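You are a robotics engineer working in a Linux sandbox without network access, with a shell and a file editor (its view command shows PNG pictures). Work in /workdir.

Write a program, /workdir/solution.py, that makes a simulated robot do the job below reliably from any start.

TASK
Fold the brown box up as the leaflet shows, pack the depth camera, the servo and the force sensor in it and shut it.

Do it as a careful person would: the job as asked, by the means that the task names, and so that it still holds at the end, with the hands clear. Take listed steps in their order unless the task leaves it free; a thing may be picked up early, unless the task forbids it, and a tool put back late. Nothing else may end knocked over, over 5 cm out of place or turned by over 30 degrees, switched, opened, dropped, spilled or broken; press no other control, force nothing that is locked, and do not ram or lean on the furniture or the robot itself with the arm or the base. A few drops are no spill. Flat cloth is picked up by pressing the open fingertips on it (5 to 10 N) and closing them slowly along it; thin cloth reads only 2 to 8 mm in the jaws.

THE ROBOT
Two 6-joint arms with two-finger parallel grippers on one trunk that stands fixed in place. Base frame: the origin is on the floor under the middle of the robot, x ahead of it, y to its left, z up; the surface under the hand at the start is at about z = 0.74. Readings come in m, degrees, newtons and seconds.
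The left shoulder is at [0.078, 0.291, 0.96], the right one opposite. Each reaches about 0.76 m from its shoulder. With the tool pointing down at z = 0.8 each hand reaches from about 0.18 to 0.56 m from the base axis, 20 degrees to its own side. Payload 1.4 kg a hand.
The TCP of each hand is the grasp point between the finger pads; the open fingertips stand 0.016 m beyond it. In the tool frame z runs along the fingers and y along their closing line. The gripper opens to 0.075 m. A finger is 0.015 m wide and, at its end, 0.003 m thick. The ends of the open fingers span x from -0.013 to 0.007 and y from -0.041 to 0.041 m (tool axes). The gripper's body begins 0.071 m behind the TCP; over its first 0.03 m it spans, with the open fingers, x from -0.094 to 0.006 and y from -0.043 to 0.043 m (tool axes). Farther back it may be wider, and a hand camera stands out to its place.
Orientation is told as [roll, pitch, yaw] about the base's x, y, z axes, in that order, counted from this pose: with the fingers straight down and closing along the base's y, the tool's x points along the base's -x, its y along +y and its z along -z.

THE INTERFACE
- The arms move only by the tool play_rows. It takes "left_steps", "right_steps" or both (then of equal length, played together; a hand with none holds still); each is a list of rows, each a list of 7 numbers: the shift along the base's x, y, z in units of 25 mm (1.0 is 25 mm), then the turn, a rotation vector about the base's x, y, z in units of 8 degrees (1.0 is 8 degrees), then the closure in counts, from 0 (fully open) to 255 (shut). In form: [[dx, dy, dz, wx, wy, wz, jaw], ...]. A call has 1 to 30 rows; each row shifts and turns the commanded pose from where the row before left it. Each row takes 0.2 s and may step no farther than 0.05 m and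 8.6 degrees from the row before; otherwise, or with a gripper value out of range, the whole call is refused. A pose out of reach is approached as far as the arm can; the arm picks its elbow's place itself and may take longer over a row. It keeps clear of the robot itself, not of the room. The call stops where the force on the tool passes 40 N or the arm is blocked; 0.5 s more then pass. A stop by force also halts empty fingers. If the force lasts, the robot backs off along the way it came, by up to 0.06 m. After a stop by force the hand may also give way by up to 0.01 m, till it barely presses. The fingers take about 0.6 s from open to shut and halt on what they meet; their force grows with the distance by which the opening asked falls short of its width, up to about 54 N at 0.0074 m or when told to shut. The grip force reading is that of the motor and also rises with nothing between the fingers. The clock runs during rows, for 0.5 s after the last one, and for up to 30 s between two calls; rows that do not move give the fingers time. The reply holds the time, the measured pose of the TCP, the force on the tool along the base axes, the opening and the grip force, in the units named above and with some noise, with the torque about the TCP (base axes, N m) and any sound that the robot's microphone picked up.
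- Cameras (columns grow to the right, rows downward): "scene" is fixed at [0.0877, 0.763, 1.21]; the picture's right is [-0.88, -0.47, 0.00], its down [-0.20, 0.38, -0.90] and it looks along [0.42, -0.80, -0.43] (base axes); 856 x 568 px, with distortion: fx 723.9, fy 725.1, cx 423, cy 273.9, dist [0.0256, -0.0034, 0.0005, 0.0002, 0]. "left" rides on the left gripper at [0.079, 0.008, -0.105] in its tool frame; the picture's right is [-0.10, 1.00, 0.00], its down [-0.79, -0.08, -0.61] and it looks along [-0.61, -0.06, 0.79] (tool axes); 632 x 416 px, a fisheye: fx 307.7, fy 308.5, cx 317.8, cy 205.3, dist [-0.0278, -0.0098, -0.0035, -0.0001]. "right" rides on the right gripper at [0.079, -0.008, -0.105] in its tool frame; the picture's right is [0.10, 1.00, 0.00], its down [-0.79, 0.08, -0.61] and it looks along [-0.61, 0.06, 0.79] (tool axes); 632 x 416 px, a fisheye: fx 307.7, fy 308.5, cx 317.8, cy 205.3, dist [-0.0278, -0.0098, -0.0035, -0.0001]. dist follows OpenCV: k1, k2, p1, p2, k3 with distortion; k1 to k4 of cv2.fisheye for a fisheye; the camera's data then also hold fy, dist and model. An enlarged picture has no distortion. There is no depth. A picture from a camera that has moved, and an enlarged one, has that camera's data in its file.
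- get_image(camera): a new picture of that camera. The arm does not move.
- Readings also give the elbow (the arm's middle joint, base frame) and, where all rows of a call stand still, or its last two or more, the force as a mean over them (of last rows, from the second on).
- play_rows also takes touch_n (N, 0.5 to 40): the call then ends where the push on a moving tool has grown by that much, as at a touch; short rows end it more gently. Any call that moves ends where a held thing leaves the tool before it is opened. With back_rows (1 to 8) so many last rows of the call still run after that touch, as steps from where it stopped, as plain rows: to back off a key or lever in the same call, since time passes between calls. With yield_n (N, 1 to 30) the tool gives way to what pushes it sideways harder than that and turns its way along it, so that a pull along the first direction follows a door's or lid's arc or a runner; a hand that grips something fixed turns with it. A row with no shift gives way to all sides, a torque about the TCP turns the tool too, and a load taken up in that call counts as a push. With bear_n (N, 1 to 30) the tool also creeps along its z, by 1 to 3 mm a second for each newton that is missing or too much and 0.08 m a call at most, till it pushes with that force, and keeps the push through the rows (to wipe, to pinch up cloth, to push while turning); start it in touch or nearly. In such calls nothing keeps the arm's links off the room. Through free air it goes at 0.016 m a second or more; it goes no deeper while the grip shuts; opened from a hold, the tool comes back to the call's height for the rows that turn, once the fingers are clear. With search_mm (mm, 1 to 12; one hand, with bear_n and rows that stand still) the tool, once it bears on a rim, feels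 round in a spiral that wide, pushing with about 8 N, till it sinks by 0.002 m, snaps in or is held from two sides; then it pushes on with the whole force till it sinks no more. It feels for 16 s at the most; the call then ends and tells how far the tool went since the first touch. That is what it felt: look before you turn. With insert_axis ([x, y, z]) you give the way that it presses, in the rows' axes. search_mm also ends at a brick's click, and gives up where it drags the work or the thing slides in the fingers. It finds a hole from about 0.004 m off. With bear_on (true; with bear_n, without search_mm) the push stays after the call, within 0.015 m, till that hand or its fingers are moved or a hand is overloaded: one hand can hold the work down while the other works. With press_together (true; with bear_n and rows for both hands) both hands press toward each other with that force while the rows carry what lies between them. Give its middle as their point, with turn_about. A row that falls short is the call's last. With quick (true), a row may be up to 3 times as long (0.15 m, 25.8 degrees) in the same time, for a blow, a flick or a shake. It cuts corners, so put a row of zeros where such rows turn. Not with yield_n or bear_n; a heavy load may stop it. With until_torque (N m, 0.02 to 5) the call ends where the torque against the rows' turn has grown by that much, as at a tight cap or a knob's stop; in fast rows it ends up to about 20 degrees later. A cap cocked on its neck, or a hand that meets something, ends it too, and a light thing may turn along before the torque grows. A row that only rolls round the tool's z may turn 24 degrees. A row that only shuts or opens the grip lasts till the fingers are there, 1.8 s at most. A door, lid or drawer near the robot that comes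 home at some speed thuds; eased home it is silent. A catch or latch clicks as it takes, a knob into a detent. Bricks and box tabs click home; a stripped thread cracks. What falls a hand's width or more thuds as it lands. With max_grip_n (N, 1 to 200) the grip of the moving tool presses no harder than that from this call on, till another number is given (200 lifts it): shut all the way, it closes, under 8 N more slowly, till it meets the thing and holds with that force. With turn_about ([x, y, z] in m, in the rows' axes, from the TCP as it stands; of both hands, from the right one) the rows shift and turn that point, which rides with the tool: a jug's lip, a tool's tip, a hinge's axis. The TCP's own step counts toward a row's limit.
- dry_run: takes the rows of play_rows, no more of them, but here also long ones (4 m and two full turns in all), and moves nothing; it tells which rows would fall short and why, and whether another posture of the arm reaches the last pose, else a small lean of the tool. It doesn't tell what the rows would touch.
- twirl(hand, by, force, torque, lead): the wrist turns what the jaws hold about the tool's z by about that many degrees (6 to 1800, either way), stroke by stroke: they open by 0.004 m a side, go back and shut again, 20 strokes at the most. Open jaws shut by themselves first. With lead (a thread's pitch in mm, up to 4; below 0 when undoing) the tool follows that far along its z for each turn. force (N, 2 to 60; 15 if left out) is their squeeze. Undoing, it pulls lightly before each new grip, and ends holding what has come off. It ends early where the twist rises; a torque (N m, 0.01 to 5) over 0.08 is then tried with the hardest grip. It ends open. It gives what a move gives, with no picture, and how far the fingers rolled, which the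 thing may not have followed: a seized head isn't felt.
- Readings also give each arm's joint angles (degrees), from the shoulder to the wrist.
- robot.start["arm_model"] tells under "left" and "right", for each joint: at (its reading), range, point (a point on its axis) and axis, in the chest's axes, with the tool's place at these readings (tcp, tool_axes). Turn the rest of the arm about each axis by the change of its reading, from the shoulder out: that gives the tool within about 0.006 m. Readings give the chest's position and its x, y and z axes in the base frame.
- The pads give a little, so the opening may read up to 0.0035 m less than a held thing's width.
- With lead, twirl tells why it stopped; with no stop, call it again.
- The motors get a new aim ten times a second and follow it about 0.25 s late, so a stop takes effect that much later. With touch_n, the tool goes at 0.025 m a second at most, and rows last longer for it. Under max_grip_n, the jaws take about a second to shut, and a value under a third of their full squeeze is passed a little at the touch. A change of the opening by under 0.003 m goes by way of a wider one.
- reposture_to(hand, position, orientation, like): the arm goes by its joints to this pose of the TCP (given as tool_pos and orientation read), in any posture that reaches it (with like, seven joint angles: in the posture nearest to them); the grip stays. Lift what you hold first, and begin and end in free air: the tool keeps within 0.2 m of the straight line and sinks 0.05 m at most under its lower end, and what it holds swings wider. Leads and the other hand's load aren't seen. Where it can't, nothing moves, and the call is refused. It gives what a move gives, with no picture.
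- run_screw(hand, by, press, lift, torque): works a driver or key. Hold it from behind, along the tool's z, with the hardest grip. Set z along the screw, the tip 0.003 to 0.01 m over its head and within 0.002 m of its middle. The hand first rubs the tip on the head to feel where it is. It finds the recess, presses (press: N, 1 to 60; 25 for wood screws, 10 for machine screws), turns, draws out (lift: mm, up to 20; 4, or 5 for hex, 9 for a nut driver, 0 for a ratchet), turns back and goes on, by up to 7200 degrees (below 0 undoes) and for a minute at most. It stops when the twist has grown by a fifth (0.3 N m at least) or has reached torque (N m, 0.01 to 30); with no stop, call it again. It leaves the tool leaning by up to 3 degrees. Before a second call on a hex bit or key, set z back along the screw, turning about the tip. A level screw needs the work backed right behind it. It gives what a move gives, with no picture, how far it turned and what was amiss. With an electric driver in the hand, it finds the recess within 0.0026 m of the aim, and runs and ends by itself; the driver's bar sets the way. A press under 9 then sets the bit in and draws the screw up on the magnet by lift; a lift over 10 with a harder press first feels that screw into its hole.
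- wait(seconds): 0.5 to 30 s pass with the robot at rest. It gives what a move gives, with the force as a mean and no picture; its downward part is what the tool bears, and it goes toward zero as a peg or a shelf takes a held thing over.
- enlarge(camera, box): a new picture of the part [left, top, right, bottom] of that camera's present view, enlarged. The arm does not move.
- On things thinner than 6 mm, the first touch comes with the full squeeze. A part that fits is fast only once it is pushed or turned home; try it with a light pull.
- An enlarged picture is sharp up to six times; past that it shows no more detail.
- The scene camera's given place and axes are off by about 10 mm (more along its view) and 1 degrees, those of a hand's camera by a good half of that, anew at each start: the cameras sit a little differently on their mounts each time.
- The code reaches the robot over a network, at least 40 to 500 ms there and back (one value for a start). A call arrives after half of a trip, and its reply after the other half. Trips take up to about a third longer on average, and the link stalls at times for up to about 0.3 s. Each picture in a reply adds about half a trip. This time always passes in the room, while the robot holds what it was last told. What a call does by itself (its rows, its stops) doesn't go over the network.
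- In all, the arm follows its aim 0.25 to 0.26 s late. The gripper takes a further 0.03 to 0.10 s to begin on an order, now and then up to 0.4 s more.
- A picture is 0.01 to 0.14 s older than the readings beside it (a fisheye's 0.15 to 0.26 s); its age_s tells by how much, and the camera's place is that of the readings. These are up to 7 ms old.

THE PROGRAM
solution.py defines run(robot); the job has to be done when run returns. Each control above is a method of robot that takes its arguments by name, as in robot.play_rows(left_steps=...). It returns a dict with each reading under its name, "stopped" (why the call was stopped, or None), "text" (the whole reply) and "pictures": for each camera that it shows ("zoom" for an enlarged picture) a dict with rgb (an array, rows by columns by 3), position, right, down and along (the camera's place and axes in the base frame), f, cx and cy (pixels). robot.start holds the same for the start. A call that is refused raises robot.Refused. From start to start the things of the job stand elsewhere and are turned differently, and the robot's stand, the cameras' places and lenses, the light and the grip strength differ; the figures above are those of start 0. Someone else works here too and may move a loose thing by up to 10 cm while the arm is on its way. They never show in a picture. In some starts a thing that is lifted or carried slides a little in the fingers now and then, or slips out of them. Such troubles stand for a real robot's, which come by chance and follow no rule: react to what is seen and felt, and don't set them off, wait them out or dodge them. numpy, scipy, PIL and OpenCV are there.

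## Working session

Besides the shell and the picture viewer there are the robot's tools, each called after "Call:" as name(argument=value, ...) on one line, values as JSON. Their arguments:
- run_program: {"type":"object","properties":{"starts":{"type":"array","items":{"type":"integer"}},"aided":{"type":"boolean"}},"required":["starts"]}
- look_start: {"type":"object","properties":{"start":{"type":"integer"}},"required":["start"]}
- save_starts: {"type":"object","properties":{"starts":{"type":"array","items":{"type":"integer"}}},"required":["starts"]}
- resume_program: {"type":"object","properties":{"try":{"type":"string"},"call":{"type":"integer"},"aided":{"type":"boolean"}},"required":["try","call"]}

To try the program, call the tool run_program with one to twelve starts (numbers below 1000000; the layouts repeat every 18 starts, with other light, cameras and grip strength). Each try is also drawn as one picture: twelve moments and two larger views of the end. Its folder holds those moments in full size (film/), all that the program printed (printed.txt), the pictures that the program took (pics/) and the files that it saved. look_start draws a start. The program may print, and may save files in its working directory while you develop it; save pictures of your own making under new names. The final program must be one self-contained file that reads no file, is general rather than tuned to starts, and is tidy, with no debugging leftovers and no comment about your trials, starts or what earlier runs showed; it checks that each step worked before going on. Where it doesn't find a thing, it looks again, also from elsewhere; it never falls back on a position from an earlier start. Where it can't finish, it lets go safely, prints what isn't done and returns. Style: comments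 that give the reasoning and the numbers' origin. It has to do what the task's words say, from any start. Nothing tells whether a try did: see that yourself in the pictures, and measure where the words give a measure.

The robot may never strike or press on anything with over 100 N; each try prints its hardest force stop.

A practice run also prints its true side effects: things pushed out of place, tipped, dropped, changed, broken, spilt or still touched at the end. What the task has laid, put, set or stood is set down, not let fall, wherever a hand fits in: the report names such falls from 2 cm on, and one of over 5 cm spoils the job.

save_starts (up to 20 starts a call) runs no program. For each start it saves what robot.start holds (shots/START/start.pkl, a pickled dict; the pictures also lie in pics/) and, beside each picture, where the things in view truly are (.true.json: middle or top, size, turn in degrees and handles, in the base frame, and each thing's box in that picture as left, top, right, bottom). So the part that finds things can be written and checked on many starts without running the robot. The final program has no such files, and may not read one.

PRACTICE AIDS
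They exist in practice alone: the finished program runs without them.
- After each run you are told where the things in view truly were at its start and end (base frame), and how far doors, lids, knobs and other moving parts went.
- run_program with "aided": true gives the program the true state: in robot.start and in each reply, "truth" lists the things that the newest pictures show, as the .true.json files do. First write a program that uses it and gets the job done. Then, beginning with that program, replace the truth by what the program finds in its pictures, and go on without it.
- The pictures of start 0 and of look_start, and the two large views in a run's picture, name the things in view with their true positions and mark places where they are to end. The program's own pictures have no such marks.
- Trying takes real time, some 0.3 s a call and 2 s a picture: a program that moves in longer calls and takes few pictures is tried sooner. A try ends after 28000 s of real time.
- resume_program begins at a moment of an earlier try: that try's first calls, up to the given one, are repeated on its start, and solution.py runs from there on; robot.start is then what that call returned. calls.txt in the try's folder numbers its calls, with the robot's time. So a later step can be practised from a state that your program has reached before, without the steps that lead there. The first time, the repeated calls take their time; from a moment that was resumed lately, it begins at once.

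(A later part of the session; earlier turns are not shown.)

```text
truly, parts that move: brown box right back ear turns from 90 (shut) to 0 (open) degrees: 0 at the start, -3.7 to 151.8 on the way, 88 at the end; brown box right front ear turns from 90 (shut) to 0 (open) degrees: -0 at the start, -4 to 147.6 on the way, 86.4 at the end; brown box inner wall turns from 90 (shut) to 0 (open) degrees: 0 at the start, -5.8 to 14.9 on the way, -0.5 at the end; brown box wall top turns from 90 (shut) to 0 (open) degrees: -0 at the start, -0 to 153.9 on the way, 78 at the end; brown box right side turns from 90 (shut) to 0 (open) degrees: 0 at the start, 0 to 135.7 on the way, 79.4 at the end; brown box front wall turns from 90 (shut) to 0 (open) degrees: -0 at the start, -0.4 to 83.8 on the way, 11.9 at the end; brown box right lid wing turns from 90 (shut) to 0 (open) degrees: 0 at the start, 0 to 0.6 on the way, 0.6 at the end; brown box back wall turns from 90 (shut) to 0 (open) degrees: -0 at the start, -0.6 to 0.2 on the way, 0.2 at the end
roll the inner wall over: the left arm was held up on its way; looking again

start 9: the program ran to its end; ended at 1524 s after 880 calls; force stops 9, the hardest at 54 N; side effects: kit is still touched; picture: runs/061_start9/film.png
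truly, at the start (base frame, m): brown box middle [0.448, 0.078, 0.741], turned 157.0 degrees; depth camera middle [0.549, -0.3, 0.75], turned 81.0 degrees; brown box inside top [0.448, 0.076, 0.743], turned 157.0 degrees; servo middle [0.317, 0.255, 0.75], turned -45.0 degrees; force sensor middle [0.551, 0.241, 0.749], turned 119.0 degrees; brown box right lid wing middle [0.283, -0.049, 0.741], turned to 0.0 degrees (shut 90.0, open 0.0); brown box lid middle [0.38, -0.087, 0.741], turned to 0.0 degrees (shut 90.0, open 0.0); brown box right back ear middle [0.308, 0.037, 0.741], turned to 0.0 degrees (shut 90.0, open 0.0); brown box lid flap middle [0.348, -0.163, 0.741], turned to 0.0 degrees (shut 90.0, open 0.0); brown box back wall middle [0.413, -0.007, 0.741], turned to -0.0 degrees (shut 90.0, open 0.0); brown box right side middle [0.343, 0.122, 0.741], turned to 0.0 degrees (shut 90.0, open 0.0); brown box right front ear middle [0.379, 0.209, 0.741], turned to -0.0 degrees (shut 90.0, open 0.0); brown box left lid wing middle [0.474, -0.129, 0.741], turned to 0.0 degrees (shut 90.0, open 0.0); brown box front wall middle [0.484, 0.162, 0.741], turned to -0.0 degrees (shut 90.0, open 0.0); brown box left back ear middle [0.518, -0.05, 0.741], turned to 0.0 degrees (shut 90.0, open 0.0); brown box wall top middle [0.494, 0.186, 0.741], turned to -0.0 degrees (shut 90.0, open 0.0)
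truly, at the end (base frame, m): brown box middle [0.428, 0.034, 0.741], turned -180.0 degrees; depth camera middle [0.549, -0.3, 0.75], turned 81.0 degrees; brown box inside top [0.428, 0.033, 0.743], turned -180.0 degrees; servo middle [0.308, 0.316, 0.75], turned -45.0 degrees; force sensor middle [0.487, 0.317, 0.749], turned 159.0 degrees; brown box back wall middle [0.428, -0.058, 0.741], turned to 0.2 degrees (shut 90.0, open 0.0); brown box right back ear middle [0.356, -0.032, 0.769], turned to 88.4 degrees (shut 90.0, open 0.0); brown box left back ear middle [0.5, -0.032, 0.769], turned to 89.6 degrees (shut 90.0, open 0.0); brown box right side middle [0.331, 0.034, 0.763], turned to 76.2 degrees (shut 90.0, open 0.0); brown box left front ear middle [0.497, 0.099, 0.77], turned to 91.4 degrees (shut 90.0, open 0.0); brown box right front ear middle [0.359, 0.099, 0.77], turned to 92.6 degrees (shut 90.0, open 0.0); brown box inner wall middle [0.428, 0.119, 0.749], turned to 35.7 degrees (shut 90.0, open 0.0); brown box front wall middle [0.428, 0.125, 0.747], turned to 13.8 degrees (shut 90.0, open 0.0); brown box left side middle [0.525, 0.034, 0.763], turned to 75.9 degrees (shut 90.0, open 0.0); brown box wall top middle [0.428, 0.144, 0.754], turned to 144.3 degrees (shut 90.0, open 0.0); brown box lid middle [0.428, -0.144, 0.742], turned to -0.1 degrees (shut 90.0, open 0.0)
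truly, parts that move: brown box right lid wing turns from 90 (shut) to 0 (open) degrees: 0 at the start, 0 to 0.4 on the way, 0.4 at the end; brown box lid turns from 90 (shut) to 0 (open) degrees: 0 at the start, -0.3 to 0.6 on the way, -0.1 at the end; brown box right back ear turns from 90 (shut) to 0 (open) degrees: 0 at the start, -13.5 to 150.3 on the way, 88.4 at the end; brown box lid flap turns from 90 (shut) to 0 (open) degrees: 0 at the start, 0 to 0.5 on the way, 0.5 at the end; brown box back wall turns from 90 (shut) to 0 (open) degrees: -0 at the start, -0.3 to 0.8 on the way, 0.2 at the end; brown box right side turns from 90 (shut) to 0 (open) degrees: 0 at the start, 0 to 140.9 on the way, 76.2 at the end; brown box right front ear turns from 90 (shut) to 0 (open) degrees: -0 at the start, -13.5 to 155.7 on the way, 92.6 at the end; brown box left lid wing turns from 90 (shut) to 0 (open) degrees: 0 at the start, 0 to 0.3 on the way, 0.3 at the end
fold a side up: the left arm cannot reach its place; looking again
roll the inner wall over: the left arm was held up on its way; looking again

start 10: the program ran to its end; ended at 1451 s after 776 calls; force stops 2, the hardest at 63 N; side effects: kit is still touched; picture: runs/061_start10/film.png
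truly, at the start (base frame, m): brown box middle [0.493, 0.011, 0.741], turned 176.0 degrees; depth camera middle [0.416, -0.321, 0.75], turned 99.0 degrees; brown box inside top [0.493, 0.009, 0.743], turned 176.0 degrees; servo middle [0.582, 0.249, 0.75], turned 117.0 degrees; force sensor middle [0.451, 0.274, 0.749], turned -155.0 degrees; brown box right back ear middle [0.373, -0.072, 0.741], turned to 0.0 degrees (shut 90.0, open 0.0); brown box right lid wing middle [0.376, -0.162, 0.741], turned to 0.0 degrees (shut 90.0, open 0.0); brown box right side middle [0.379, 0.019, 0.741], turned to 0.0 degrees (shut 90.0, open 0.0); brown box right front ear middle [0.386, 0.113, 0.741], turned to -0.0 degrees (shut 90.0, open 0.0); brown box back wall middle [0.486, -0.081, 0.741], turned to -0.0 degrees (shut 90.0, open 0.0); brown box lid middle [0.48, -0.167, 0.741], turned to -0.0 degrees (shut 90.0, open 0.0); brown box inner wall middle [0.503, 0.154, 0.741], turned to 0.0 degrees (shut 90.0, open 0.0); brown box wall top middle [0.501, 0.128, 0.741], turned to -0.0 degrees (shut 90.0, open 0.0); brown box front wall middle [0.499, 0.102, 0.741], turned to -0.0 degrees (shut 90.0, open 0.0); brown box lid flap middle [0.474, -0.249, 0.741], turned to 0.0 degrees (shut 90.0, open 0.0); brown box left lid wing middle [0.584, -0.177, 0.741], turned to 0.0 degrees (shut 90.0, open 0.0)
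truly, at the end (base frame, m): brown box middle [0.418, 0.038, 0.741], turned -176.0 degrees; depth camera middle [0.416, -0.321, 0.75], turned 99.0 degrees; brown box inside top [0.419, 0.036, 0.743], turned -176.0 degrees; servo middle [0.582, 0.249, 0.75], turned 117.0 degrees; force sensor middle [0.442, 0.324, 0.749], turned -155.0 degrees; brown box back wall middle [0.425, -0.054, 0.741], turned to 0.2 degrees (shut 90.0, open 0.0); brown box right back ear middle [0.353, -0.035, 0.768], turned to 84.9 degrees (shut 90.0, open 0.0); brown box left back ear middle [0.493, -0.024, 0.768], turned to 88.1 degrees (shut 90.0, open 0.0); brown box right side middle [0.323, 0.031, 0.764], turned to 80.6 degrees (shut 90.0, open 0.0); brown box left side middle [0.514, 0.044, 0.764], turned to 79.9 degrees (shut 90.0, open 0.0); brown box right front ear middle [0.347, 0.099, 0.768], turned to 87.9 degrees (shut 90.0, open 0.0); brown box left front ear middle [0.481, 0.108, 0.769], turned to 89.3 degrees (shut 90.0, open 0.0); brown box inner wall middle [0.411, 0.146, 0.781], turned to 22.6 degrees (shut 90.0, open 0.0); brown box front wall middle [0.412, 0.128, 0.747], turned to 14.9 degrees (shut 90.0, open 0.0); brown box lid middle [0.431, -0.14, 0.742], turned to -0.1 degrees (shut 90.0, open 0.0); brown box wall top middle [0.411, 0.15, 0.757], turned to 66.2 degrees (shut 90.0, open 0.0)
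truly, parts that move: brown box right back ear turns from 90 (shut) to 0 (open) degrees: 0 at the start, -18.7 to 147.8 on the way, 84.9 at the end; brown box right lid wing turns from 90 (shut) to 0 (open) degrees: 0 at the start, 0 to 0.4 on the way, 0.4 at the end; brown box right side turns from 90 (shut) to 0 (open) degrees: 0 at the start, 0 to 142.7 on the way, 80.6 at the end; brown box right front ear turns from 90 (shut) to 0 (open) degrees: -0 at the start, -18.7 to 151.4 on the way, 87.9 at the end; brown box back wall turns from 90 (shut) to 0 (open) degrees: -0 at the start, -0.3 to 0.6 on the way, 0.2 at the end; brown box lid turns from 90 (shut) to 0 (open) degrees: -0 at the start, -0.2 to 0.2 on the way, -0.1 at the end; brown box inner wall turns from 90 (shut) to 0 (open) degrees: 0 at the start, -0.2 to 52.6 on the way, 22.6 at the end; brown box wall top turns from 90 (shut) to 0 (open) degrees: -0 at the start, -0 to 138.2 on the way, 66.2 at the end
roll the inner wall over: the left arm was held up on its way; looking again

start 13: the program ran to its end; ended at 987 s after 594 calls; force stops 1, the hardest at 40 N; side effects: kit lid is still touched; picture: runs/061_start13/film.png
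truly, at the start (base frame, m): brown box middle [0.408, -0.126, 0.741], turned 169.0 degrees; depth camera middle [0.255, -0.418, 0.75], turned 14.0 degrees; brown box inside top [0.407, -0.127, 0.743], turned 169.0 degrees; servo middle [0.341, 0.161, 0.75], turned 70.0 degrees; force sensor middle [0.22, 0.08, 0.749], turned -134.0 degrees; brown box right lid wing middle [0.271, -0.283, 0.741], turned to 0.0 degrees (shut 90.0, open 0.0); brown box right front ear middle [0.314, -0.011, 0.741], turned to -0.0 degrees (shut 90.0, open 0.0); brown box right back ear middle [0.278, -0.193, 0.741], turned to 0.0 degrees (shut 90.0, open 0.0); brown box lid middle [0.373, -0.3, 0.741], turned to -0.0 degrees (shut 90.0, open 0.0); brown box back wall middle [0.39, -0.216, 0.741], turned to -0.0 degrees (shut 90.0, open 0.0); brown box right side middle [0.296, -0.103, 0.741], turned to 0.0 degrees (shut 90.0, open 0.0); brown box lid flap middle [0.357, -0.381, 0.741], turned to 0.0 degrees (shut 90.0, open 0.0); brown box front wall middle [0.425, -0.035, 0.741], turned to -0.0 degrees (shut 90.0, open 0.0); brown box wall top middle [0.43, -0.01, 0.741], turned to -0.0 degrees (shut 90.0, open 0.0); brown box inner wall middle [0.435, 0.015, 0.741], turned to 0.0 degrees (shut 90.0, open 0.0); brown box left lid wing middle [0.474, -0.323, 0.741], turned to 0.0 degrees (shut 90.0, open 0.0)
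truly, at the end (base frame, m): brown box middle [0.439, 0.069, 0.741], turned 179.0 degrees; depth camera middle [0.255, -0.418, 0.75], turned 14.0 degrees; brown box inside top [0.439, 0.068, 0.743], turned 179.0 degrees; servo middle [0.278, 0.298, 0.75], turned 67.0 degrees; force sensor middle [0.378, 0.319, 0.749], turned -134.0 degrees; brown box lid middle [0.436, -0.109, 0.741], turned to 0.0 degrees (shut 90.0, open 0.0); brown box left front ear middle [0.509, 0.138, 0.77], turned to 82.3 degrees (shut 90.0, open 0.0); brown box left side middle [0.535, 0.068, 0.764], turned to 77.4 degrees (shut 90.0, open 0.0); brown box lid flap middle [0.435, -0.191, 0.742], turned to 0.3 degrees (shut 90.0, open 0.0); brown box back wall middle [0.437, -0.022, 0.741], turned to -0.0 degrees (shut 90.0, open 0.0); brown box right lid wing middle [0.332, -0.11, 0.742], turned to 0.3 degrees (shut 90.0, open 0.0); brown box left lid wing middle [0.54, -0.113, 0.742], turned to 0.3 degrees (shut 90.0, open 0.0); brown box left back ear middle [0.509, 0.003, 0.769], turned to 90.3 degrees (shut 90.0, open 0.0); brown box front wall middle [0.44, 0.161, 0.741], turned to -0.0 degrees (shut 90.0, open 0.0); brown box right back ear middle [0.368, 0.004, 0.768], turned to 88.9 degrees (shut 90.0, open 0.0); brown box wall top middle [0.441, 0.187, 0.742], turned to 0.0 degrees (shut 90.0, open 0.0)
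truly, parts that move: brown box right lid wing turns from 90 (shut) to 0 (open) degrees: 0 at the start, 0 to 0.5 on the way, 0.3 at the end; brown box right front ear turns from 90 (shut) to 0 (open) degrees: -0 at the start, -5.2 to 155.8 on the way, 91.2 at the end; brown box right back ear turns from 90 (shut) to 0 (open) degrees: 0 at the start, -5.1 to 149.9 on the way, 88.9 at the end; brown box lid turns from 90 (shut) to 0 (open) degrees: -0 at the start, -0.3 to 0.2 on the way, 0 at the end; brown box back wall turns from 90 (shut) to 0 (open) degrees: -0 at the start, -0.3 to 0.3 on the way, -0 at the end; brown box right side turns from 90 (shut) to 0 (open) degrees: 0 at the start, 0 to 136.9 on the way, 81.2 at the end; brown box lid flap turns from 90 (shut) to 0 (open) degrees: 0 at the start, 0 to 0.6 on the way, 0.3 at the end; brown box front wall turns from 90 (shut) to 0 (open) degrees: -0 at the start, -0.2 to 0.9 on the way, -0 at the end

start 14: the program ran to its end; ended at 1454 s after 881 calls; force stops 3, the hardest at 59 N; side effects: none; picture: runs/061_start14/film.png
truly, at the start (base frame, m): brown box middle [0.411, 0.175, 0.741], turned -153.0 degrees; depth camera middle [0.312, -0.189, 0.75], turned 159.0 degrees; brown box inside top [0.412, 0.174, 0.743], turned -153.0 degrees; servo middle [0.294, 0.412, 0.75], turned 102.0 degrees; force sensor middle [0.386, 0.39, 0.749], turned 120.0 degrees; brown box right back ear middle [0.351, 0.042, 0.741], turned to 0.0 degrees (shut 90.0, open 0.0); brown box right side middle [0.309, 0.123, 0.741], turned to 0.0 degrees (shut 90.0, open 0.0); brown box right lid wing middle [0.401, -0.033, 0.741], turned to 0.0 degrees (shut 90.0, open 0.0); brown box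 inner wall middle [0.346, 0.303, 0.741], turned to 0.0 degrees (shut 90.0, open 0.0); brown box wall top middle [0.357, 0.28, 0.741], turned to -0.0 degrees (shut 90.0, open 0.0); brown box front wall middle [0.369, 0.257, 0.741], turned to -0.0 degrees (shut 90.0, open 0.0); brown box right front ear middle [0.266, 0.207, 0.741], turned to -0.0 degrees (shut 90.0, open 0.0); brown box back wall middle [0.453, 0.094, 0.741], turned to -0.0 degrees (shut 90.0, open 0.0); brown box lid middle [0.492, 0.017, 0.741], turned to -0.0 degrees (shut 90.0, open 0.0); brown box left front ear middle [0.469, 0.311, 0.741], turned to -0.0 degrees (shut 90.0, open 0.0); brown box lid flap middle [0.53, -0.056, 0.741], turned to 0.0 degrees (shut 90.0, open 0.0)
truly, at the end (base frame, m): brown box middle [0.416, -0.05, 0.741], turned -177.0 degrees; depth camera middle [0.313, -0.308, 0.75], turned 147.0 degrees; brown box inside top [0.416, -0.051, 0.743], turned -177.0 degrees; servo middle [0.294, 0.412, 0.75], turned 102.0 degrees; force sensor middle [0.386, 0.39, 0.749], turned 120.0 degrees; brown box right back ear middle [0.347, -0.121, 0.77], turned to 86.7 degrees (shut 90.0, open 0.0); brown box right side middle [0.319, -0.055, 0.763], turned to 73.4 degrees (shut 90.0, open 0.0); brown box back wall middle [0.422, -0.141, 0.742], turned to 0.0 degrees (shut 90.0, open 0.0); brown box left back ear middle [0.493, -0.112, 0.77], turned to 88.6 degrees (shut 90.0, open 0.0); brown box lid middle [0.427, -0.228, 0.742], turned to -0.0 degrees (shut 90.0, open 0.0); brown box right front ear middle [0.342, 0.012, 0.771], turned to 89.4 degrees (shut 90.0, open 0.0); brown box right lid wing middle [0.323, -0.236, 0.742], turned to 0.4 degrees (shut 90.0, open 0.0);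 brown box left side middle [0.514, -0.044, 0.763], turned to 74.1 degrees (shut 90.0, open 0.0); brown box wall top middle [0.41, 0.059, 0.755], turned to 154.4 degrees (shut 90.0, open 0.0); brown box left front ear middle [0.483, 0.019, 0.771], turned to 92.0 degrees (shut 90.0, open 0.0); brown box inner wall middle [0.411, 0.034, 0.75], turned to 23.7 degrees (shut 90.0, open 0.0)
truly, parts that move: brown box right back ear turns from 90 (shut) to 0 (open) degrees: 0 at the start, -7.4 to 150.7 on the way, 86.7 at the end; brown box right side turns from 90 (shut) to 0 (open) degrees: 0 at the start, 0 to 134.7 on the way, 73.4 at the end; brown box right lid wing turns from 90 (shut) to 0 (open) degrees: 0 at the start, 0 to 0.7 on the way, 0.4 at the end; brown box inner wall turns from 90 (shut) to 0 (open) degrees: 0 at the start, 0 to 30.1 on the way, 23.7 at the end; brown box wall top turns from 90 (shut) to 0 (open) degrees: -0 at the start, -0 to 154.5 on the way, 154.4 at the end; brown box front wall turns from 90 (shut) to 0 (open) degrees: -0 at the start, -0.2 to 88.8 on the way, 16.8 at the end; brown box right front ear turns from 90 (shut) to 0 (open) degrees: -0 at the start, -1.4 to 152.5 on the way, 89.4 at the end; brown box back wall turns from 90 (shut) to 0 (open) degrees: -0 at the start, -0.6 to 0.6 on the way, 0 at the end
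roll the inner wall over: the left arm was held up on its way; looking again
roll the inner wall over: the left arm was held up on its way; looking again

start 16: the program ran to its end; ended at 302 s after 146 calls; force stops 0; side effects: none; picture: runs/061_start16/film.png
truly, at the start (base frame, m): brown box middle [0.427, -0.07, 0.741], turned -154.0 degrees; depth camera middle [0.444, -0.382, 0.75], turned 73.0 degrees; brown box inside top [0.427, -0.071, 0.743], turned -154.0 degrees; servo middle [0.357, 0.274, 0.75], turned 71.0 degrees; force sensor middle [0.479, 0.184, 0.749], turned -102.0 degrees; brown box right side middle [0.324, -0.119, 0.741], turned to 0.0 degrees (shut 90.0, open 0.0); brown box right back ear middle [0.364, -0.201, 0.741], turned to 0.0 degrees (shut 90.0, open 0.0); brown box right front ear middle [0.283, -0.034, 0.741], turned to -0.0 degrees (shut 90.0, open 0.0); brown box right lid wing middle [0.412, -0.278, 0.741], turned to 0.0 degrees (shut 90.0, open 0.0); brown box back wall middle [0.466, -0.152, 0.741], turned to -0.0 degrees (shut 90.0, open 0.0); brown box front wall middle [0.387, 0.013, 0.741], turned to -0.0 degrees (shut 90.0, open 0.0); brown box wall top middle [0.376, 0.037, 0.741], turned to -0.0 degrees (shut 90.0, open 0.0); brown box lid middle [0.504, -0.23, 0.741], turned to -0.0 degrees (shut 90.0, open 0.0); brown box inner wall middle [0.365, 0.059, 0.741], turned to 0.0 degrees (shut 90.0, open 0.0); brown box left side middle [0.53, -0.02, 0.741], turned to 0.0 degrees (shut 90.0, open 0.0); brown box left back ear middle [0.569, -0.102, 0.741], turned to 0.0 degrees (shut 90.0, open 0.0)
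truly, at the end (base frame, m): brown box middle [0.427, -0.07, 0.741], turned -154.0 degrees; depth camera middle [0.444, -0.382, 0.75], turned 73.0 degrees; brown box inside top [0.427, -0.071, 0.743], turned -154.0 degrees; servo middle [0.357, 0.274, 0.75], turned 71.0 degrees; force sensor middle [0.479, 0.184, 0.749], turned -102.0 degrees; brown box right side middle [0.324, -0.119, 0.741], turned to 0.0 degrees (shut 90.0, open 0.0); brown box back wall middle [0.466, -0.152, 0.741], turned to -0.0 degrees (shut 90.0, open 0.0); brown box front wall middle [0.387, 0.013, 0.741], turned to -0.0 degrees (shut 90.0, open 0.0); brown box right back ear middle [0.364, -0.201, 0.741], turned to 0.0 degrees (shut 90.0, open 0.0); brown box inner wall middle [0.365, 0.059, 0.741], turned to 0.0 degrees (shut 90.0, open 0.0); brown box wall top middle [0.376, 0.037, 0.741], turned to -0.0 degrees (shut 90.0, open 0.0); brown box right front ear middle [0.283, -0.034, 0.741], turned to -0.0 degrees (shut 90.0, open 0.0); brown box left front ear middle [0.488, 0.065, 0.741], turned to -0.0 degrees (shut 90.0, open 0.0); brown box left side middle [0.53, -0.02, 0.741], turned to 0.0 degrees (shut 90.0, open 0.0); brown box left back ear middle [0.569, -0.102, 0.741], turned to 0.0 degrees (shut 90.0, open 0.0); brown box lid middle [0.504, -0.23, 0.741], turned to -0.0 degrees (shut 90.0, open 0.0)
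truly, parts that move: brown box right side turns from 90 (shut) to 0 (open) degrees: 0 at the start, 0 to 0 on the way, 0 at the end; brown box right back ear turns from 90 (shut) to 0 (open) degrees: 0 at the start, 0 to 0 on the way, 0 at the end; brown box right front ear turns from 90 (shut) to 0 (open) degrees: -0 at the start, -0 to -0 on the way, -0 at the end; brown box right lid wing turns from 90 (shut) to 0 (open) degrees: 0 at the start, 0 to 0 on the way, 0 at the end; brown box back wall turns from 90 (shut) to 0 (open) degrees: -0 at the start, -0 to -0 on the way, -0 at the end; brown box front wall turns from 90 (shut) to 0 (open) degrees: -0 at the start, -0 to -0 on the way, -0 at the end; brown box wall top turns from 90 (shut) to 0 (open) degrees: -0 at the start, -0 to -0 on the way, -0 at the end; brown box lid turns from 90 (shut) to 0 (open) degrees: -0 at the start, -0 to -0 on the way, -0 at the end
set the servo aside: the left arm cannot reach its place; looking again
set the servo aside: the left arm cannot reach its place; looking again
set the servo aside: the left arm cannot reach its place; looking again
set the servo aside: the left arm cannot reach its place; looking again
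set the servo aside: the left arm cannot reach its place; looking again

start 17: the program ran to its end; ended at 982 s after 441 calls; force stops 0; side effects: none; picture: runs/061_start17/film.png
truly, at the start (base frame, m): brown box middle [0.486, 0.037, 0.741], turned 153.0 degrees; depth camera middle [0.566, -0.294, 0.75], turned 173.0 degrees; brown box inside top [0.485, 0.036, 0.743], turned 153.0 degrees; servo middle [0.688, 0.246, 0.75], turned 53.0 degrees; force sensor middle [0.47, 0.269, 0.749], turned -67.0 degrees; brown box right lid wing middle [0.311, -0.077, 0.741], turned to 0.0 degrees (shut 90.0, open 0.0); brown box lid middle [0.405, -0.122, 0.741], turned to -0.0 degrees (shut 90.0, open 0.0); brown box right front ear middle [0.427, 0.173, 0.741], turned to -0.0 degrees (shut 90.0, open 0.0); brown box lid flap middle [0.367, -0.195, 0.741], turned to 0.0 degrees (shut 90.0, open 0.0); brown box right back ear middle [0.343, 0.008, 0.741], turned to 0.0 degrees (shut 90.0, open 0.0); brown box right side middle [0.384, 0.089, 0.741], turned to 0.0 degrees (shut 90.0, open 0.0); brown box back wall middle [0.444, -0.045, 0.741], turned to -0.0 degrees (shut 90.0, open 0.0); brown box left lid wing middle [0.496, -0.171, 0.741], turned to 0.0 degrees (shut 90.0, open 0.0); brown box front wall middle [0.527, 0.119, 0.741], turned to -0.0 degrees (shut 90.0, open 0.0); brown box wall top middle [0.539, 0.142, 0.741], turned to -0.0 degrees (shut 90.0, open 0.0); brown box inner wall middle [0.551, 0.165, 0.741], turned to 0.0 degrees (shut 90.0, open 0.0)
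truly, at the end (base frame, m): brown box middle [0.453, 0.073, 0.741], turned 176.0 degrees; depth camera middle [0.566, -0.294, 0.75], turned 173.0 degrees; brown box inside top [0.453, 0.071, 0.743], turned 176.0 degrees; servo middle [0.688, 0.246, 0.75], turned 53.0 degrees; force sensor middle [0.461, 0.321, 0.749], turned -67.0 degrees; brown box right front ear middle [0.364, 0.174, 0.763], turned to -0.2 degrees (shut 90.0, open 0.0); brown box right back ear middle [0.35, -0.01, 0.763], turned to 0.0 degrees (shut 90.0, open 0.0); brown box lid middle [0.439, -0.105, 0.742], turned to -0.2 degrees (shut 90.0, open 0.0); brown box right side middle [0.357, 0.08, 0.764], turned to 77.7 degrees (shut 90.0, open 0.0); brown box wall top middle [0.462, 0.19, 0.742], turned to 0.8 degrees (shut 90.0, open 0.0); brown box front wall middle [0.46, 0.164, 0.742], turned to 0.1 degrees (shut 90.0, open 0.0); brown box right lid wing middle [0.335, -0.1, 0.742], turned to 0.4 degrees (shut 90.0, open 0.0); brown box inner wall middle [0.464, 0.216, 0.742], turned to -0.0 degrees (shut 90.0, open 0.0); brown box back wall middle [0.446, -0.019, 0.742], turned to 0.1 degrees (shut 90.0, open 0.0); brown box lid flap middle [0.432, -0.187, 0.742], turned to 0.3 degrees (shut 90.0, open 0.0); brown box left lid wing middle [0.542, -0.116, 0.742], turned to 0.2 degrees (shut 90.0, open 0.0)
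truly, parts that move: brown box right lid wing turns from 90 (shut) to 0 (open) degrees: 0 at the start, 0 to 0.5 on the way, 0.4 at the end; brown box lid turns from 90 (shut) to 0 (open) degrees: -0 at the start, -0.2 to 0.2 on the way, -0.2 at the end; brown box right front ear turns from 90 (shut) to 0 (open) degrees: -0 at the start, -0.2 to 0.2 on the way, -0.2 at the end; brown box lid flap turns from 90 (shut) to 0 (open) degrees: 0 at the start, 0 to 0.3 on the way, 0.3 at the end; brown box right back ear turns from 90 (shut) to 0 (open) degrees: 0 at the start, 0 to 0 on the way, 0 at the end; brown box right side turns from 90 (shut) to 0 (open) degrees: 0 at the start, 0 to 131.6 on the way, 77.7 at the end; brown box back wall turns from 90 (shut) to 0 (open) degrees: -0 at the start, -0.3 to 0.2 on the way, 0.1 at the end; brown box left lid wing turns from 90 (shut) to 0 (open) degrees: 0 at the start, 0 to 0.2 on the way, 0.2 at the end
fold a side up: the box is not as it was expected; looking again
fold a side up: no posture reaches the work; looking again
fold a side up: no posture reaches the work; looking again
fold a side up: no posture reaches the work; looking again
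fold a side up: no posture reaches the work; looking again
fold a side up: no posture reaches the work; looking again
fold a side up: no posture reaches the work; looking again
fold a side up: no posture reaches the work; looking again
fold a side up: no posture reaches the work; looking again
fold a side up: no posture reaches the work; looking again
fold a side up: no posture reaches the work; looking again
fold a side up: no posture reaches the work; looking again
fold a side up: no posture reaches the work; looking again

start 2: the program ran to its end; ended at 1331 s after 850 calls; force stops 5, the hardest at 59 N; side effects: none; picture: runs/061_start2/film.png
truly, at the start (base frame, m): brown box middle [0.456, 0.055, 0.741], turned -166.0 degrees; depth camera middle [0.454, -0.442, 0.75], turned 69.0 degrees; brown box inside top [0.456, 0.053, 0.743], turned -166.0 degrees; servo middle [0.433, 0.245, 0.75], turned -137.0 degrees; force sensor middle [0.553, 0.273, 0.749], turned -71.0 degrees; brown box right back ear middle [0.367, -0.061, 0.741], turned to 0.0 degrees (shut 90.0, open 0.0); brown box right lid wing middle [0.398, -0.145, 0.741], turned to 0.0 degrees (shut 90.0, open 0.0); brown box right side middle [0.345, 0.028, 0.741], turned to 0.0 degrees (shut 90.0, open 0.0); brown box back wall middle [0.478, -0.034, 0.741], turned to -0.0 degrees (shut 90.0, open 0.0); brown box lid middle [0.498, -0.118, 0.741], turned to -0.0 degrees (shut 90.0, open 0.0); brown box right front ear middle [0.323, 0.119, 0.741], turned to -0.0 degrees (shut 90.0, open 0.0); brown box lid flap middle [0.518, -0.198, 0.741], turned to 0.0 degrees (shut 90.0, open 0.0); brown box front wall middle [0.434, 0.144, 0.741], turned to -0.0 degrees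 (shut 90.0, open 0.0); brown box left lid wing middle [0.6, -0.096, 0.741], turned to 0.0 degrees (shut 90.0, open 0.0); brown box left back ear middle [0.588, -0.006, 0.741], turned to 0.0 degrees (shut 90.0, open 0.0); brown box wall top middle [0.428, 0.169, 0.741], turned to -0.0 degrees (shut 90.0, open 0.0)
truly, at the end (base frame, m): brown box middle [0.417, 0.089, 0.742], turned -175.0 degrees; depth camera middle [0.454, -0.442, 0.75], turned 69.0 degrees; brown box inside top [0.417, 0.087, 0.743], turned -175.0 degrees; servo middle [0.422, 0.32, 0.75], turned -138.0 degrees; force sensor middle [0.553, 0.273, 0.749], turned -71.0 degrees; brown box inner wall middle [0.408, 0.186, 0.782], turned to 11.6 degrees (shut 90.0, open 0.0); brown box wall top middle [0.406, 0.199, 0.761], turned to 90.1 degrees (shut 90.0, open 0.0); brown box right front ear middle [0.343, 0.149, 0.769], turned to 88.6 degrees (shut 90.0, open 0.0); brown box left front ear middle [0.477, 0.161, 0.768], turned to 89.6 degrees (shut 90.0, open 0.0); brown box front wall middle [0.408, 0.179, 0.749], turned to 20.4 degrees (shut 90.0, open 0.0); brown box right back ear middle [0.352, 0.016, 0.769], turned to 87.4 degrees (shut 90.0, open 0.0); brown box lid middle [0.433, -0.088, 0.742], turned to -0.1 degrees (shut 90.0, open 0.0); brown box right lid wing middle [0.33, -0.101, 0.742], turned to 0.8 degrees (shut 90.0, open 0.0); brown box back wall middle [0.425, -0.002, 0.742], turned to 0.0 degrees (shut 90.0, open 0.0); brown box right side middle [0.321, 0.08, 0.764], turned to 78.1 degrees (shut 90.0, open 0.0); brown box lid flap middle [0.441, -0.17, 0.742], turned to 0.6 degrees (shut 90.0, open 0.0)
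truly, parts that move: brown box right back ear turns from 90 (shut) to 0 (open) degrees: 0 at the start, -14.4 to 151.5 on the way, 87.4 at the end; brown box right lid wing turns from 90 (shut) to 0 (open) degrees: 0 at the start, 0 to 0.8 on the way, 0.8 at the end; brown box right side turns from 90 (shut) to 0 (open) degrees: 0 at the start, 0 to 141.3 on the way, 78.1 at the end; brown box back wall turns from 90 (shut) to 0 (open) degrees: -0 at the start, -0.2 to 0.6 on the way, 0 at the end; brown box lid turns from 90 (shut) to 0 (open) degrees: -0 at the start, -0.2 to 0.2 on the way, -0.1 at the end; brown box right front ear turns from 90 (shut) to 0 (open) degrees: -0 at the start, -14.4 to 153.5 on the way, 88.6 at the end; brown box lid flap turns from 90 (shut) to 0 (open) degrees: 0 at the start, 0 to 0.6 on the way, 0.6 at the end; brown box front wall turns from 90 (shut) to 0 (open) degrees: -0 at the start, -0.1 to 83.7 on the way, 20.4 at the end
roll the inner wall over: the left arm was held up on its way; looking again
roll the inner wall over: the left arm was held up on its way; looking again
roll the inner wall over: the box is not as it was expected; looking again
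```

```bash
cd /workdir; ./sm 061 | cut -c1-800
```

```text
== 061_start10 | 0 survey | 49 set_asidefose | 89 drag | 128 bitesi1 s+=23/22 | 187 bitesi1 s+=33/34 | 243 bitesi1 s+=71/80! | 301 bitesi1 s+=78/85! | 360 bitesi-1 s+=78/85! s-=5/6 | 405 bitesi-1 s+=78/84! s-=12/12 | 448 bitesi-1 s+=78/84! s-=25/25 | 502 bitesi-1 s+=80/84! | 560 bitesi-1 s-=36/36 | 616 bitesi-1 s-=83/82 be-=-5/0! | 677 push_earbaea1 s+=80/79 be+=85/86 | 728 push_earbaea-1 s-=71/71 be-=88/89 | 780 push_earfrea1 fe+=89/89 | 827 push_earfrea-1 fe-=90/90 | 882 square_sidesi-1 s-=83/83 | 902 biteto to=12/1! in=-2/13! | 962 biteto to=12/1! in=12/27! | 1017 raise_front fr=44/45 to=15/1! in=15/28! | 1083 crease_top fr=36/35 to=48/41? in=11/21! | 1140 roll_over to=49/41! in=12/21! <1216 out of reach> 
  1216 TROUBLE roll_over Trouble('the left arm was held up on its way') [look_across travel]
 | 1216 recover fr=24/21! to=50/79! in=60/27! <1217 out of reach> | 1252 drag to=49/79! in=59/27! <1293 limit at 63 N> <1294 out of reach> <1299 out of reach> <1300 out of reach> <1302 out of reach> <1303 blocked> <1306 out of reach> <1307 out of reach> <1309 limit at 46 N> <1310 blocked> | 1313 roll_over fr=12/15 to=73/67! in=19/23! fe+=95/88! | 1392 roll_over fr=12/15! to=75/66! in=17/23! fe+=94/88! 
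  1450 EXC roll the inner wall over Trouble('it did not work') [run:2123 inner_wall:2008 step:1964]

== 061_start13 | 0 survey | 49 set_asidese | 86 set_asidefose | 118 drag | 156 drag | 190 bitesi1 s+=4/5 | 242 bitesi1 s+=25/25 | 290 bitesi1 s+=30/30 | 350 bitesi1 s+=81/81 | 408 bitesi-1 | 446 bitesi-1 | 483 bitesi-1 s-=11/12 <520 limit at 40 N> | 531 bitesi-1 s-=22/24 | 582 bitesi-1 s-=25/34! | 634 bitesi-1 s-=78/77 be-=-5/0! | 696 push_earbaea1 s+=76/76 be+=83/84 be-=-3/0! | 739 push_earbaea1 be+=88/89 be-=-4/0! | 763 push_earbaea-1 s-=68/68 be-=90/90 | 794 push_earfrea1 fe+=90/91 | 843 push_earfrea-1 fe-=89/90 | 901 square_sidesi1 s+=82/81 | 937 square_sidesi-1 s-=77/77 | 956 square_sidesi-1 | 971 square_sidesi-1 
  986 EXC square a side Trouble('it did not work') [run:2123 ears:2000 step:1964]

== 061_start14 | 0 survey | 46 set_asidedeca | 86 drag | 118 bitesi1 | 158 bitesi1 s+=4/5 | 196 bitesi1 s+=25/25 | 242 bitesi1 <271 limit at 40 N> | 281 bitesi1 s+=30/29 | 332 bitesi1 | 388 bitesi1 s+=79/79 | 444 bitesi-1 s-=6/7 | 493 bitesi-1 <520 limit at 40 N> | 529 bitesi-1 s-=18/18 | 580 drag | 615 bitesi-1 s-=34/33 | 671 bitesi-1 s-=80/81 | 726 push_earbaea1 s+=74/74 be+=86/88 | 769 push_earbaea-1 s-=70/70 be-=88/90 | 818 push_earfrea1 fe+=89/89 | 866 push_earfrea-1 fe-=91/92 | 913 square_sidesi1 s+=80/80 | 933 square_sidesi-1 s-=81/81 | 951 biteto to=13/4! in=0/12! | 1006 raise_front fr=49/49 to=14/6! in=5/14! | 1060 crease_top fr=39/38 to=48/46 in=9/10 | 1119 roll_over <1193 out of reach> 
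  1193 TROUBLE roll_over Trouble('the left arm was held up on its way') [look_across travel]
 | 1193 recover fr=17/16 to=50/154! in=82/24! s+=76/74 fe+=92/90 s-=77/75? fe-=96/93 <1195 leant> <1196 out of reach> | 1228 drag to=50/154! in=82/24! fe-=96/93! <1270 limit at 59 N> <1271 out of reach> <1277 out of reach> <1279 out of reach> <1280 blocked> <1282 leant> <1284 leant> <1285 leant> <1287 leant> | 1288 roll_over fr=13/16! to=76/154! in=99/24! fe+=89/90 fe-=92/93 | 1363 roll_over fr=12/16! to=77/154! in=100/24! <1416 out of reach> 
  1416 TROUBLE roll_over Trouble('the left arm was held up on its way') [look_across travel]
 | 1416 recover fr=16/17? to=76/154! in=104/24! fe-=95/92 <1417 out of reach> 
  1453 EXC roll the inner wall over Trouble('it did not work') [run:2123 inner_wall:2008 step:1964]

== 061_start16 | 0 survey | 49 set_asidese 
  66 TROUBLE set_aside Trouble('the left arm cannot reach its place') [carry carry_way loose_joints]
 | 66 recover | 97 set_asidese 
  117 TROUBLE set_aside Trouble('the left arm cannot reach its place') [carry carry_way loose_joints]
 | 117 recover | 148 set_asidese 
  168 TROUBLE set_aside Trouble('the left arm cannot reach its place') [carry carry_way loose_joints]
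 | 168 recover | 199 set_asidese 
  219 TROUBLE set_aside Trouble('the left arm cannot reach its place') [carry carry_way loose_joints]
 | 219 recover | 250 set_asidese 
  270 TROUBLE set_aside Trouble('the left arm cannot reach its place') [carry carry_way loose_joints]
 | 270 recover 
  301 EXC set the servo aside Trouble('it did not work') [run:2123 lay_out:1985 step:1964]

== 061_start17 | 0 survey | 54 set_asidefose | 97 drag | 139 bitesi1 s+=22/23 | 207 bitesi1 | 264 bitesi1 s+=24/28! | 325 bitesi1 s+=68/78! | 385 bitesi1 s+=71/78! 
  395 TROUBLE bite Trouble('the box is not as it was expected') [alone begin look]
 | 395 recover s+=79/78 | 431 bitesi-1 
  431 TROUBLE bite OutOfReach('no posture reaches the work') [alone choose]
 | 431 recover | 476 bitesi-1 
  476 TROUBLE bite OutOfReach('no posture reaches the work') [alone choose]
 | 476 recover | 521 bitesi-1 
  521 TROUBLE bite OutOfReach('no posture reaches the work') [alone choose]
 | 521 recover | 568 bitesi-1 
  568 TROUBLE bite OutOfReach('no posture reaches the work') [alone choose]
 | 568 recover | 614 bitesi-1 
  614 TROUBLE bite OutOfReach('no posture reaches the work') [alone choose]
 | 614 recover | 660 bitesi-1 
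  660 TROUBLE bite OutOfReach('no posture reaches the work') [alone choose]
 | 660 recover | 705 bitesi-1 
  705 TROUBLE bite OutOfReach('no posture reaches the work') [alone choose]
 | 705 recover | 751 bitesi-1 
  751 TROUBLE bite OutOfReach('no posture reaches the work') [alone choose]
 | 751 recover | 796 bitesi-1 
  796 TROUBLE bite OutOfReach('no posture reaches the work') [alone choose]
 | 796 recover | 841 bitesi-1 
  841 TROUBLE bite OutOfReach('no posture reaches the work') [alone choose]
 | 841 recover | 887 bitesi-1 
  887 TROUBLE bite OutOfReach('no posture reaches the work') [alone choose]
 | 887 recover | 934 bitesi-1 
  934 TROUBLE bite OutOfReach('no posture reaches the work') [alone choose]
 | 934 recover 
  980 EXC fold a side up Trouble('it did not work') [run:2123 sides:1992 step:1964]

== 061_start2 | 0 survey | 43 set_asidese <78 stopped in row 2 (left hand): the force on the tool changed by as much as was as> | 82 drag | 117 bitesi1 <134 limit at 40 N> | 143 bitesi1 s+=7/7 <167 limit at 40 N> | 176 bitesi1 s+=28/28 | 229 bitesi1 s+=74/76 | 281 bitesi1 s+=79/84! | 335 bitesi-1 s+=79/84! s-=6/6 | 375 bitesi-1 s+=79/84! s-=20/21 | 420 bitesi-1 s+=79/83! | 469 bitesi-1 s-=17/26! | 523 bitesi-1 s-=33/35 | 574 bitesi-1 s-=84/84 | 628 push_earbaea1 be+=87/88 | 671 push_earbaea-1 s-=74/74 be-=90/91 | 695 push_earfrea1 fe+=89/90 | 739 push_earfrea-1 s-=71/72? fe-=90/90 | 786 square_sidesi-1 s-=85/84 | 813 biteto to=12/9! in=-2/4! | 865 biteto in=4/10! | 913 raise_front fr=46/46 in=8/12! | 968 crease_top fr=35/36? to=48/48? | 1022 roll_over <1096 out of reach> 
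  1096 TROUBLE roll_over Trouble('the left arm was held up on its way') [look_across travel]
 | 1096 recover fr=25/24 in=14/12 fe+=92/89! be+=92/88! | 1125 roll_over be+=91/88! <1206 out of reach> 
  1206 TROUBLE roll_over Trouble('the left arm was held up on its way') [look_across travel]
 | 1206 recover fr=25/21! to=51/90! in=55/12! fe+=88/89? be+=87/88 s-=83/81? fe-=88/90 <1207 out of reach> | 1239 drag to=50/90! in=55/12! <1279 limit at 59 N> <1282 limit at 40 N> <1285 out of reach> <1286 limit at 40 N> <1289 out of reach> <1290 out of reach> <1291 blocked> <1293 out of reach> <1296 out of reach> 
  1299 TROUBLE drag Trouble('the box is not as it was expected') [look]
 | 1299 recover to=51/90! in=55/12! be+=90/87 be-=92/90? <1300 out of reach> <1301 out of reach> 
  1331 EXC roll the inner wall over Trouble('it did not work') [run:2123 inner_wall:2008 step:1964]

== 061_start4 | 0 survey | 40 set_asidese | 76 set_asidefose | 99 drag | 130 bitesi1 s+=21/20 | 185 bitesi1 s+=24/24 | 232 bitesi1 <259 limit at 40 N> | 269 bitesi1 | 321 bitesi1 | 373 bitesi1 | 423 drag | 458 bitesi1 s+=35/35 | 514 bitesi1 s+=84/84 | 564 bitesi-1 s-=4/5 | 604 bitesi-1 s-=29/28 | 652 bitesi-1 s-=30/26! fe-=-3/0! | 704 bitesi-1 s-=69/69 | 759 bitesi-1 s-=84/84 | 809 push_earbaea1 s+=81/80 be+=90/90 | 851 push_earbaea-1 s-=72/71 be-=87/89 | 898 push_earfrea1 fe+=90/90 | 943 push_earfrea-1 fe-=89/89 | 986 square_sidesi-1 s-=84/84 | 1003 biteto to=12/4! in=-2/10! | 1056 biteto to=12/4! in=10/21! | 1097 raise_front fr=44/44 to=14/6! in=13/23! | 1151 crease_top fr=35/35 to=50/45? in=10/16! | 1210 roll_over to=50/45! in=11/17! <1277 out of reach> 
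  1277 TROUBLE roll_over Trouble('the left arm was held up on its way') [look_across travel]
 | 1277 recover fr=32/29! to=50/80! in=55/22! fe+=94/89! s-=79/78? fe-=95/88! <1278 out of reach> | 1310 drag to=50/80! in=55/22! fe+=94/89! fe-=95/88! 
  1344 TROUBLE drag Trouble('the box is not as it was expected') [look]
 | 1344 recover to=48/80! in=58/22! fe+=92/89! fe-=94/88! <1347 limit at 48 N> | 1376 drag to=48/80! in=57/22! fe+=94/89! fe-=94/88! 
  1409 TROUBLE drag Trouble('the box is not as it was expected') [look]
 | 1409 recover to=47/80! in=60/22! fe+=93/89! fe-=93/88! 
  1443 EXC roll the inner wall over Trouble('it did not work') [run:2123 inner_wall:2008 step:1964]

== 061_start5 | 0 survey | 48 set_asidese | 90 set_asidefose | 116 drag | 156 bitesi1 s+=9/7 | 202 bitesi1 s+=27/27 | 253 bitesi1 s+=31/31 | 310 bitesi1 s+=77/79 | 366 bitesi-1 s-=5/6 | 412 bitesi-1 s-=8/8 | 450 bitesi-1 s-=24/25 | 501 bitesi-1 s-=78/80 | 564 push_earbaea1 s+=74/74 be+=86/87 | 603 push_earbaea-1 s-=74/73 be-=92/93 | 630 push_earfrea1 fe+=90/91 | 681 push_earfrea-1 s-=69/69 fe-=90/90 | 732 square_sidesi1 s+=79/79 | 748 square_sidesi-1 s-=80/80 | 785 biteto to=12/1! in=-6/10! | 853 biteto to=13/1! in=6/21! | 907 raise_front fr=44/45 to=14/1! in=10/23! | 968 crease_top fr=34/35 to=47/35! in=6/19! | 1030 roll_over to=46/35! in=6/19! <1111 out of reach> 
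  1111 TROUBLE roll_over Trouble('the left arm was held up on its way') [look_across travel]
 | 1111 recover fr=47/46 to=47/15! in=-14/21! fe+=94/90! s-=83/80? <1112 out of reach> | 1145 drag to=46/15! in=-15/21! fe+=93/83! <1182 out of reach> <1183 out of reach> <1184 out of reach> <1186 out of reach> <1187 out of reach> <1188 out of reach> <1191 limit at 61 N> <1192 out of reach> <1193 out of reach> <1194 out of reach> <1195 out of reach> <1196 blocked> <1197 out of reach> <1198 out of reach> <1203 out of reach> <1204 out of reach> <1205 limit at 43 N> <1207 out of reach> <1208 limit at 51 N> <1210 limit at 46 N> | 1214 roll_over to=45/14! in=-16/20! fe+=93/83! <1291 out of reach> 
  1291 TROUBLE roll_over Trouble('the left arm was held up on its way') [look_across travel]
 | 1291 recover to=46/14! in=-15/21! fe+=96/90! fe-=94/89! <1292 out of reach> | 1327 drag to=46/14! in=-15/21! fe+=95/90! fe-=94/89! <1368 limit at 55 N> <1371 limit at 40 N> <1375 limit at 42 N> <1379 limit at 40 N> <1387 limit at 40 N> | 1391 roll_over to=45/14! in=-16/21! fe+=95/90! be+=86/82! fe-=94/89! <1463 out of reach> 
  1463 TROUBLE roll_over Trouble('the left arm was held up on its way') [look_across travel]
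 | 1463 recover fr=91/50! to=48/30! in=-10/70! fe+=88/87 be+=72/70 fe-=88/88 <1464 out of reach> 
  1497 EXC roll the inner wall over Trouble('it did not work') [run:2123 inner_wall:2008 step:1964]

== 061_start7 | 0 survey | 53 set_asidefose | 95 drag | 133 bitesi1 <153 limit at 40 N> | 165 bitesi1 s+=6/6 | 208 bitesi1 <237 limit at 40 N> | 249 bitesi1 s+=27/27 | 305 bitesi1 <338 limit at 40 N> | 350 bitesi1 <371 limit at 40 N> | 383 bitesi1 s+=80/80 | 448 bitesi-1 s-=3/3 | 491 bitesi-1 s-=19/20 | 546 bitesi-1 s-=42/41 | 601 bitesi-1 s-=84/84 | 660 push_earbaea1 s+=76/75 be+=87/89 | 707 push_earbaea-1 s-=71/72 be-=88/89 | 764 push_earfrea1 fe+=86/86 | 818 push_earfrea-1 fe-=91/91 | 870 square_sidesi1 s+=81/81 | 893 square_sidesi-1 s-=84/84 | 933 biteto to=12/1! in=-14/-0! | 990 biteto to=12/1! in=-14/-0! | 1044 biteto to=12/20! in=6/-1! | 1099 raise_front fr=47/46 to=14/22! in=9/2! | 1165 crease_top fr=36/36 to=45/48? in=6/2! | 1230 roll_over to=45/48! in=5/1! <1320 out of reach> 
  1320 TROUBLE roll_over Trouble('the left arm was held up on its way') [look_across travel]
 | 1320 recover fr=21/21 to=47/54! in=12/1! fe+=94/86! be+=90/88 fe-=94/90! <1321 out of reach> | 1355 drag in=11/1! fe+=94/86! be+=91/88! fe-=94/90! <1394 limit at 64 N> | 1413 roll_over fr=20/16! to=53/91! in=41/2! s+=86/80! fe+=90/86! be+=92/88! s-=81/84! fe-=90/91 | 1507 roll_over fr=11/12 to=76/78 in=3/-0! s+=85/79! fe+=91/86! be+=93/88! s-=80/84! fe-=93/91 
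  1570 EXC roll the inner wall over Trouble('it did not work') [run:2123 inner_wall:2008 step:1964]

== 061_start9 | 0 survey | 45 set_asidese | 82 set_asidefose | 109 drag | 147 bitesi1 <172 limit at 40 N> | 182 bitesi1 s+=5/6 | 218 bitesi1 s+=27/26 | 268 bitesi1 | 323 bitesi1 s+=38/38 | 372 bitesi1 s+=83/84 | 430 bitesi-1 <457 limit at 40 N> | 467 bitesi-1 s-=2/3 | 509 bitesi-1 s-=26/25 | 560 bitesi-1 <588 limit at 40 N> 
  589 TROUBLE bite OutOfReach('the left arm cannot reach its place') [move way]
 | 589 recover s-=15/22? | 617 bitesi-1 s-=31/31 | 687 bitesi-1 s-=82/82 | 750 push_earbaea1 s+=79/78 be+=84/85 | 793 push_earbaea1 be+=89/89 | 821 push_earbaea-1 s-=69/71 be-=90/91 | 869 push_earfrea1 fe+=91/91 | 916 push_earfrea-1 fe-=90/90 | 966 square_sidesi-1 s-=82/82 | 985 biteto to=13/4! in=-2/10! | 1049 biteto to=12/5! in=14/24! fe+=90/74! | 1096 raise_front fr=46/45 to=13/6! in=15/25! | 1151 crease_top fr=40/35! to=45/46? in=7/17! | 1212 roll_over in=11/17! <1289 out of reach> 
  1289 TROUBLE roll_over Trouble('the left arm was held up on its way') [look_across travel]
 | 1289 recover fr=13/13 to=50/144! in=85/36! fe+=96/93! s-=79/77? <1292 out of reach> | 1325 drag to=50/144! in=85/36! fe+=96/93! <1365 limit at 54 N> <1367 out of reach> <1369 limit at 42 N> <1373 limit at 40 N> <1376 out of reach> <1378 limit at 41 N> <1382 limit at 40 N> <1384 limit at 40 N> <1386 leant> <1387 leant> <1389 leant> | 1391 roll_over fr=9/14! to=75/144! in=97/36! fe+=98/93! | 1464 roll_over fr=9/14! to=75/144! in=93/36! fe+=98/93! 
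  1523 EXC roll the inner wall over Trouble('it did not work') [run:2123 inner_wall:2008 step:1964]
```

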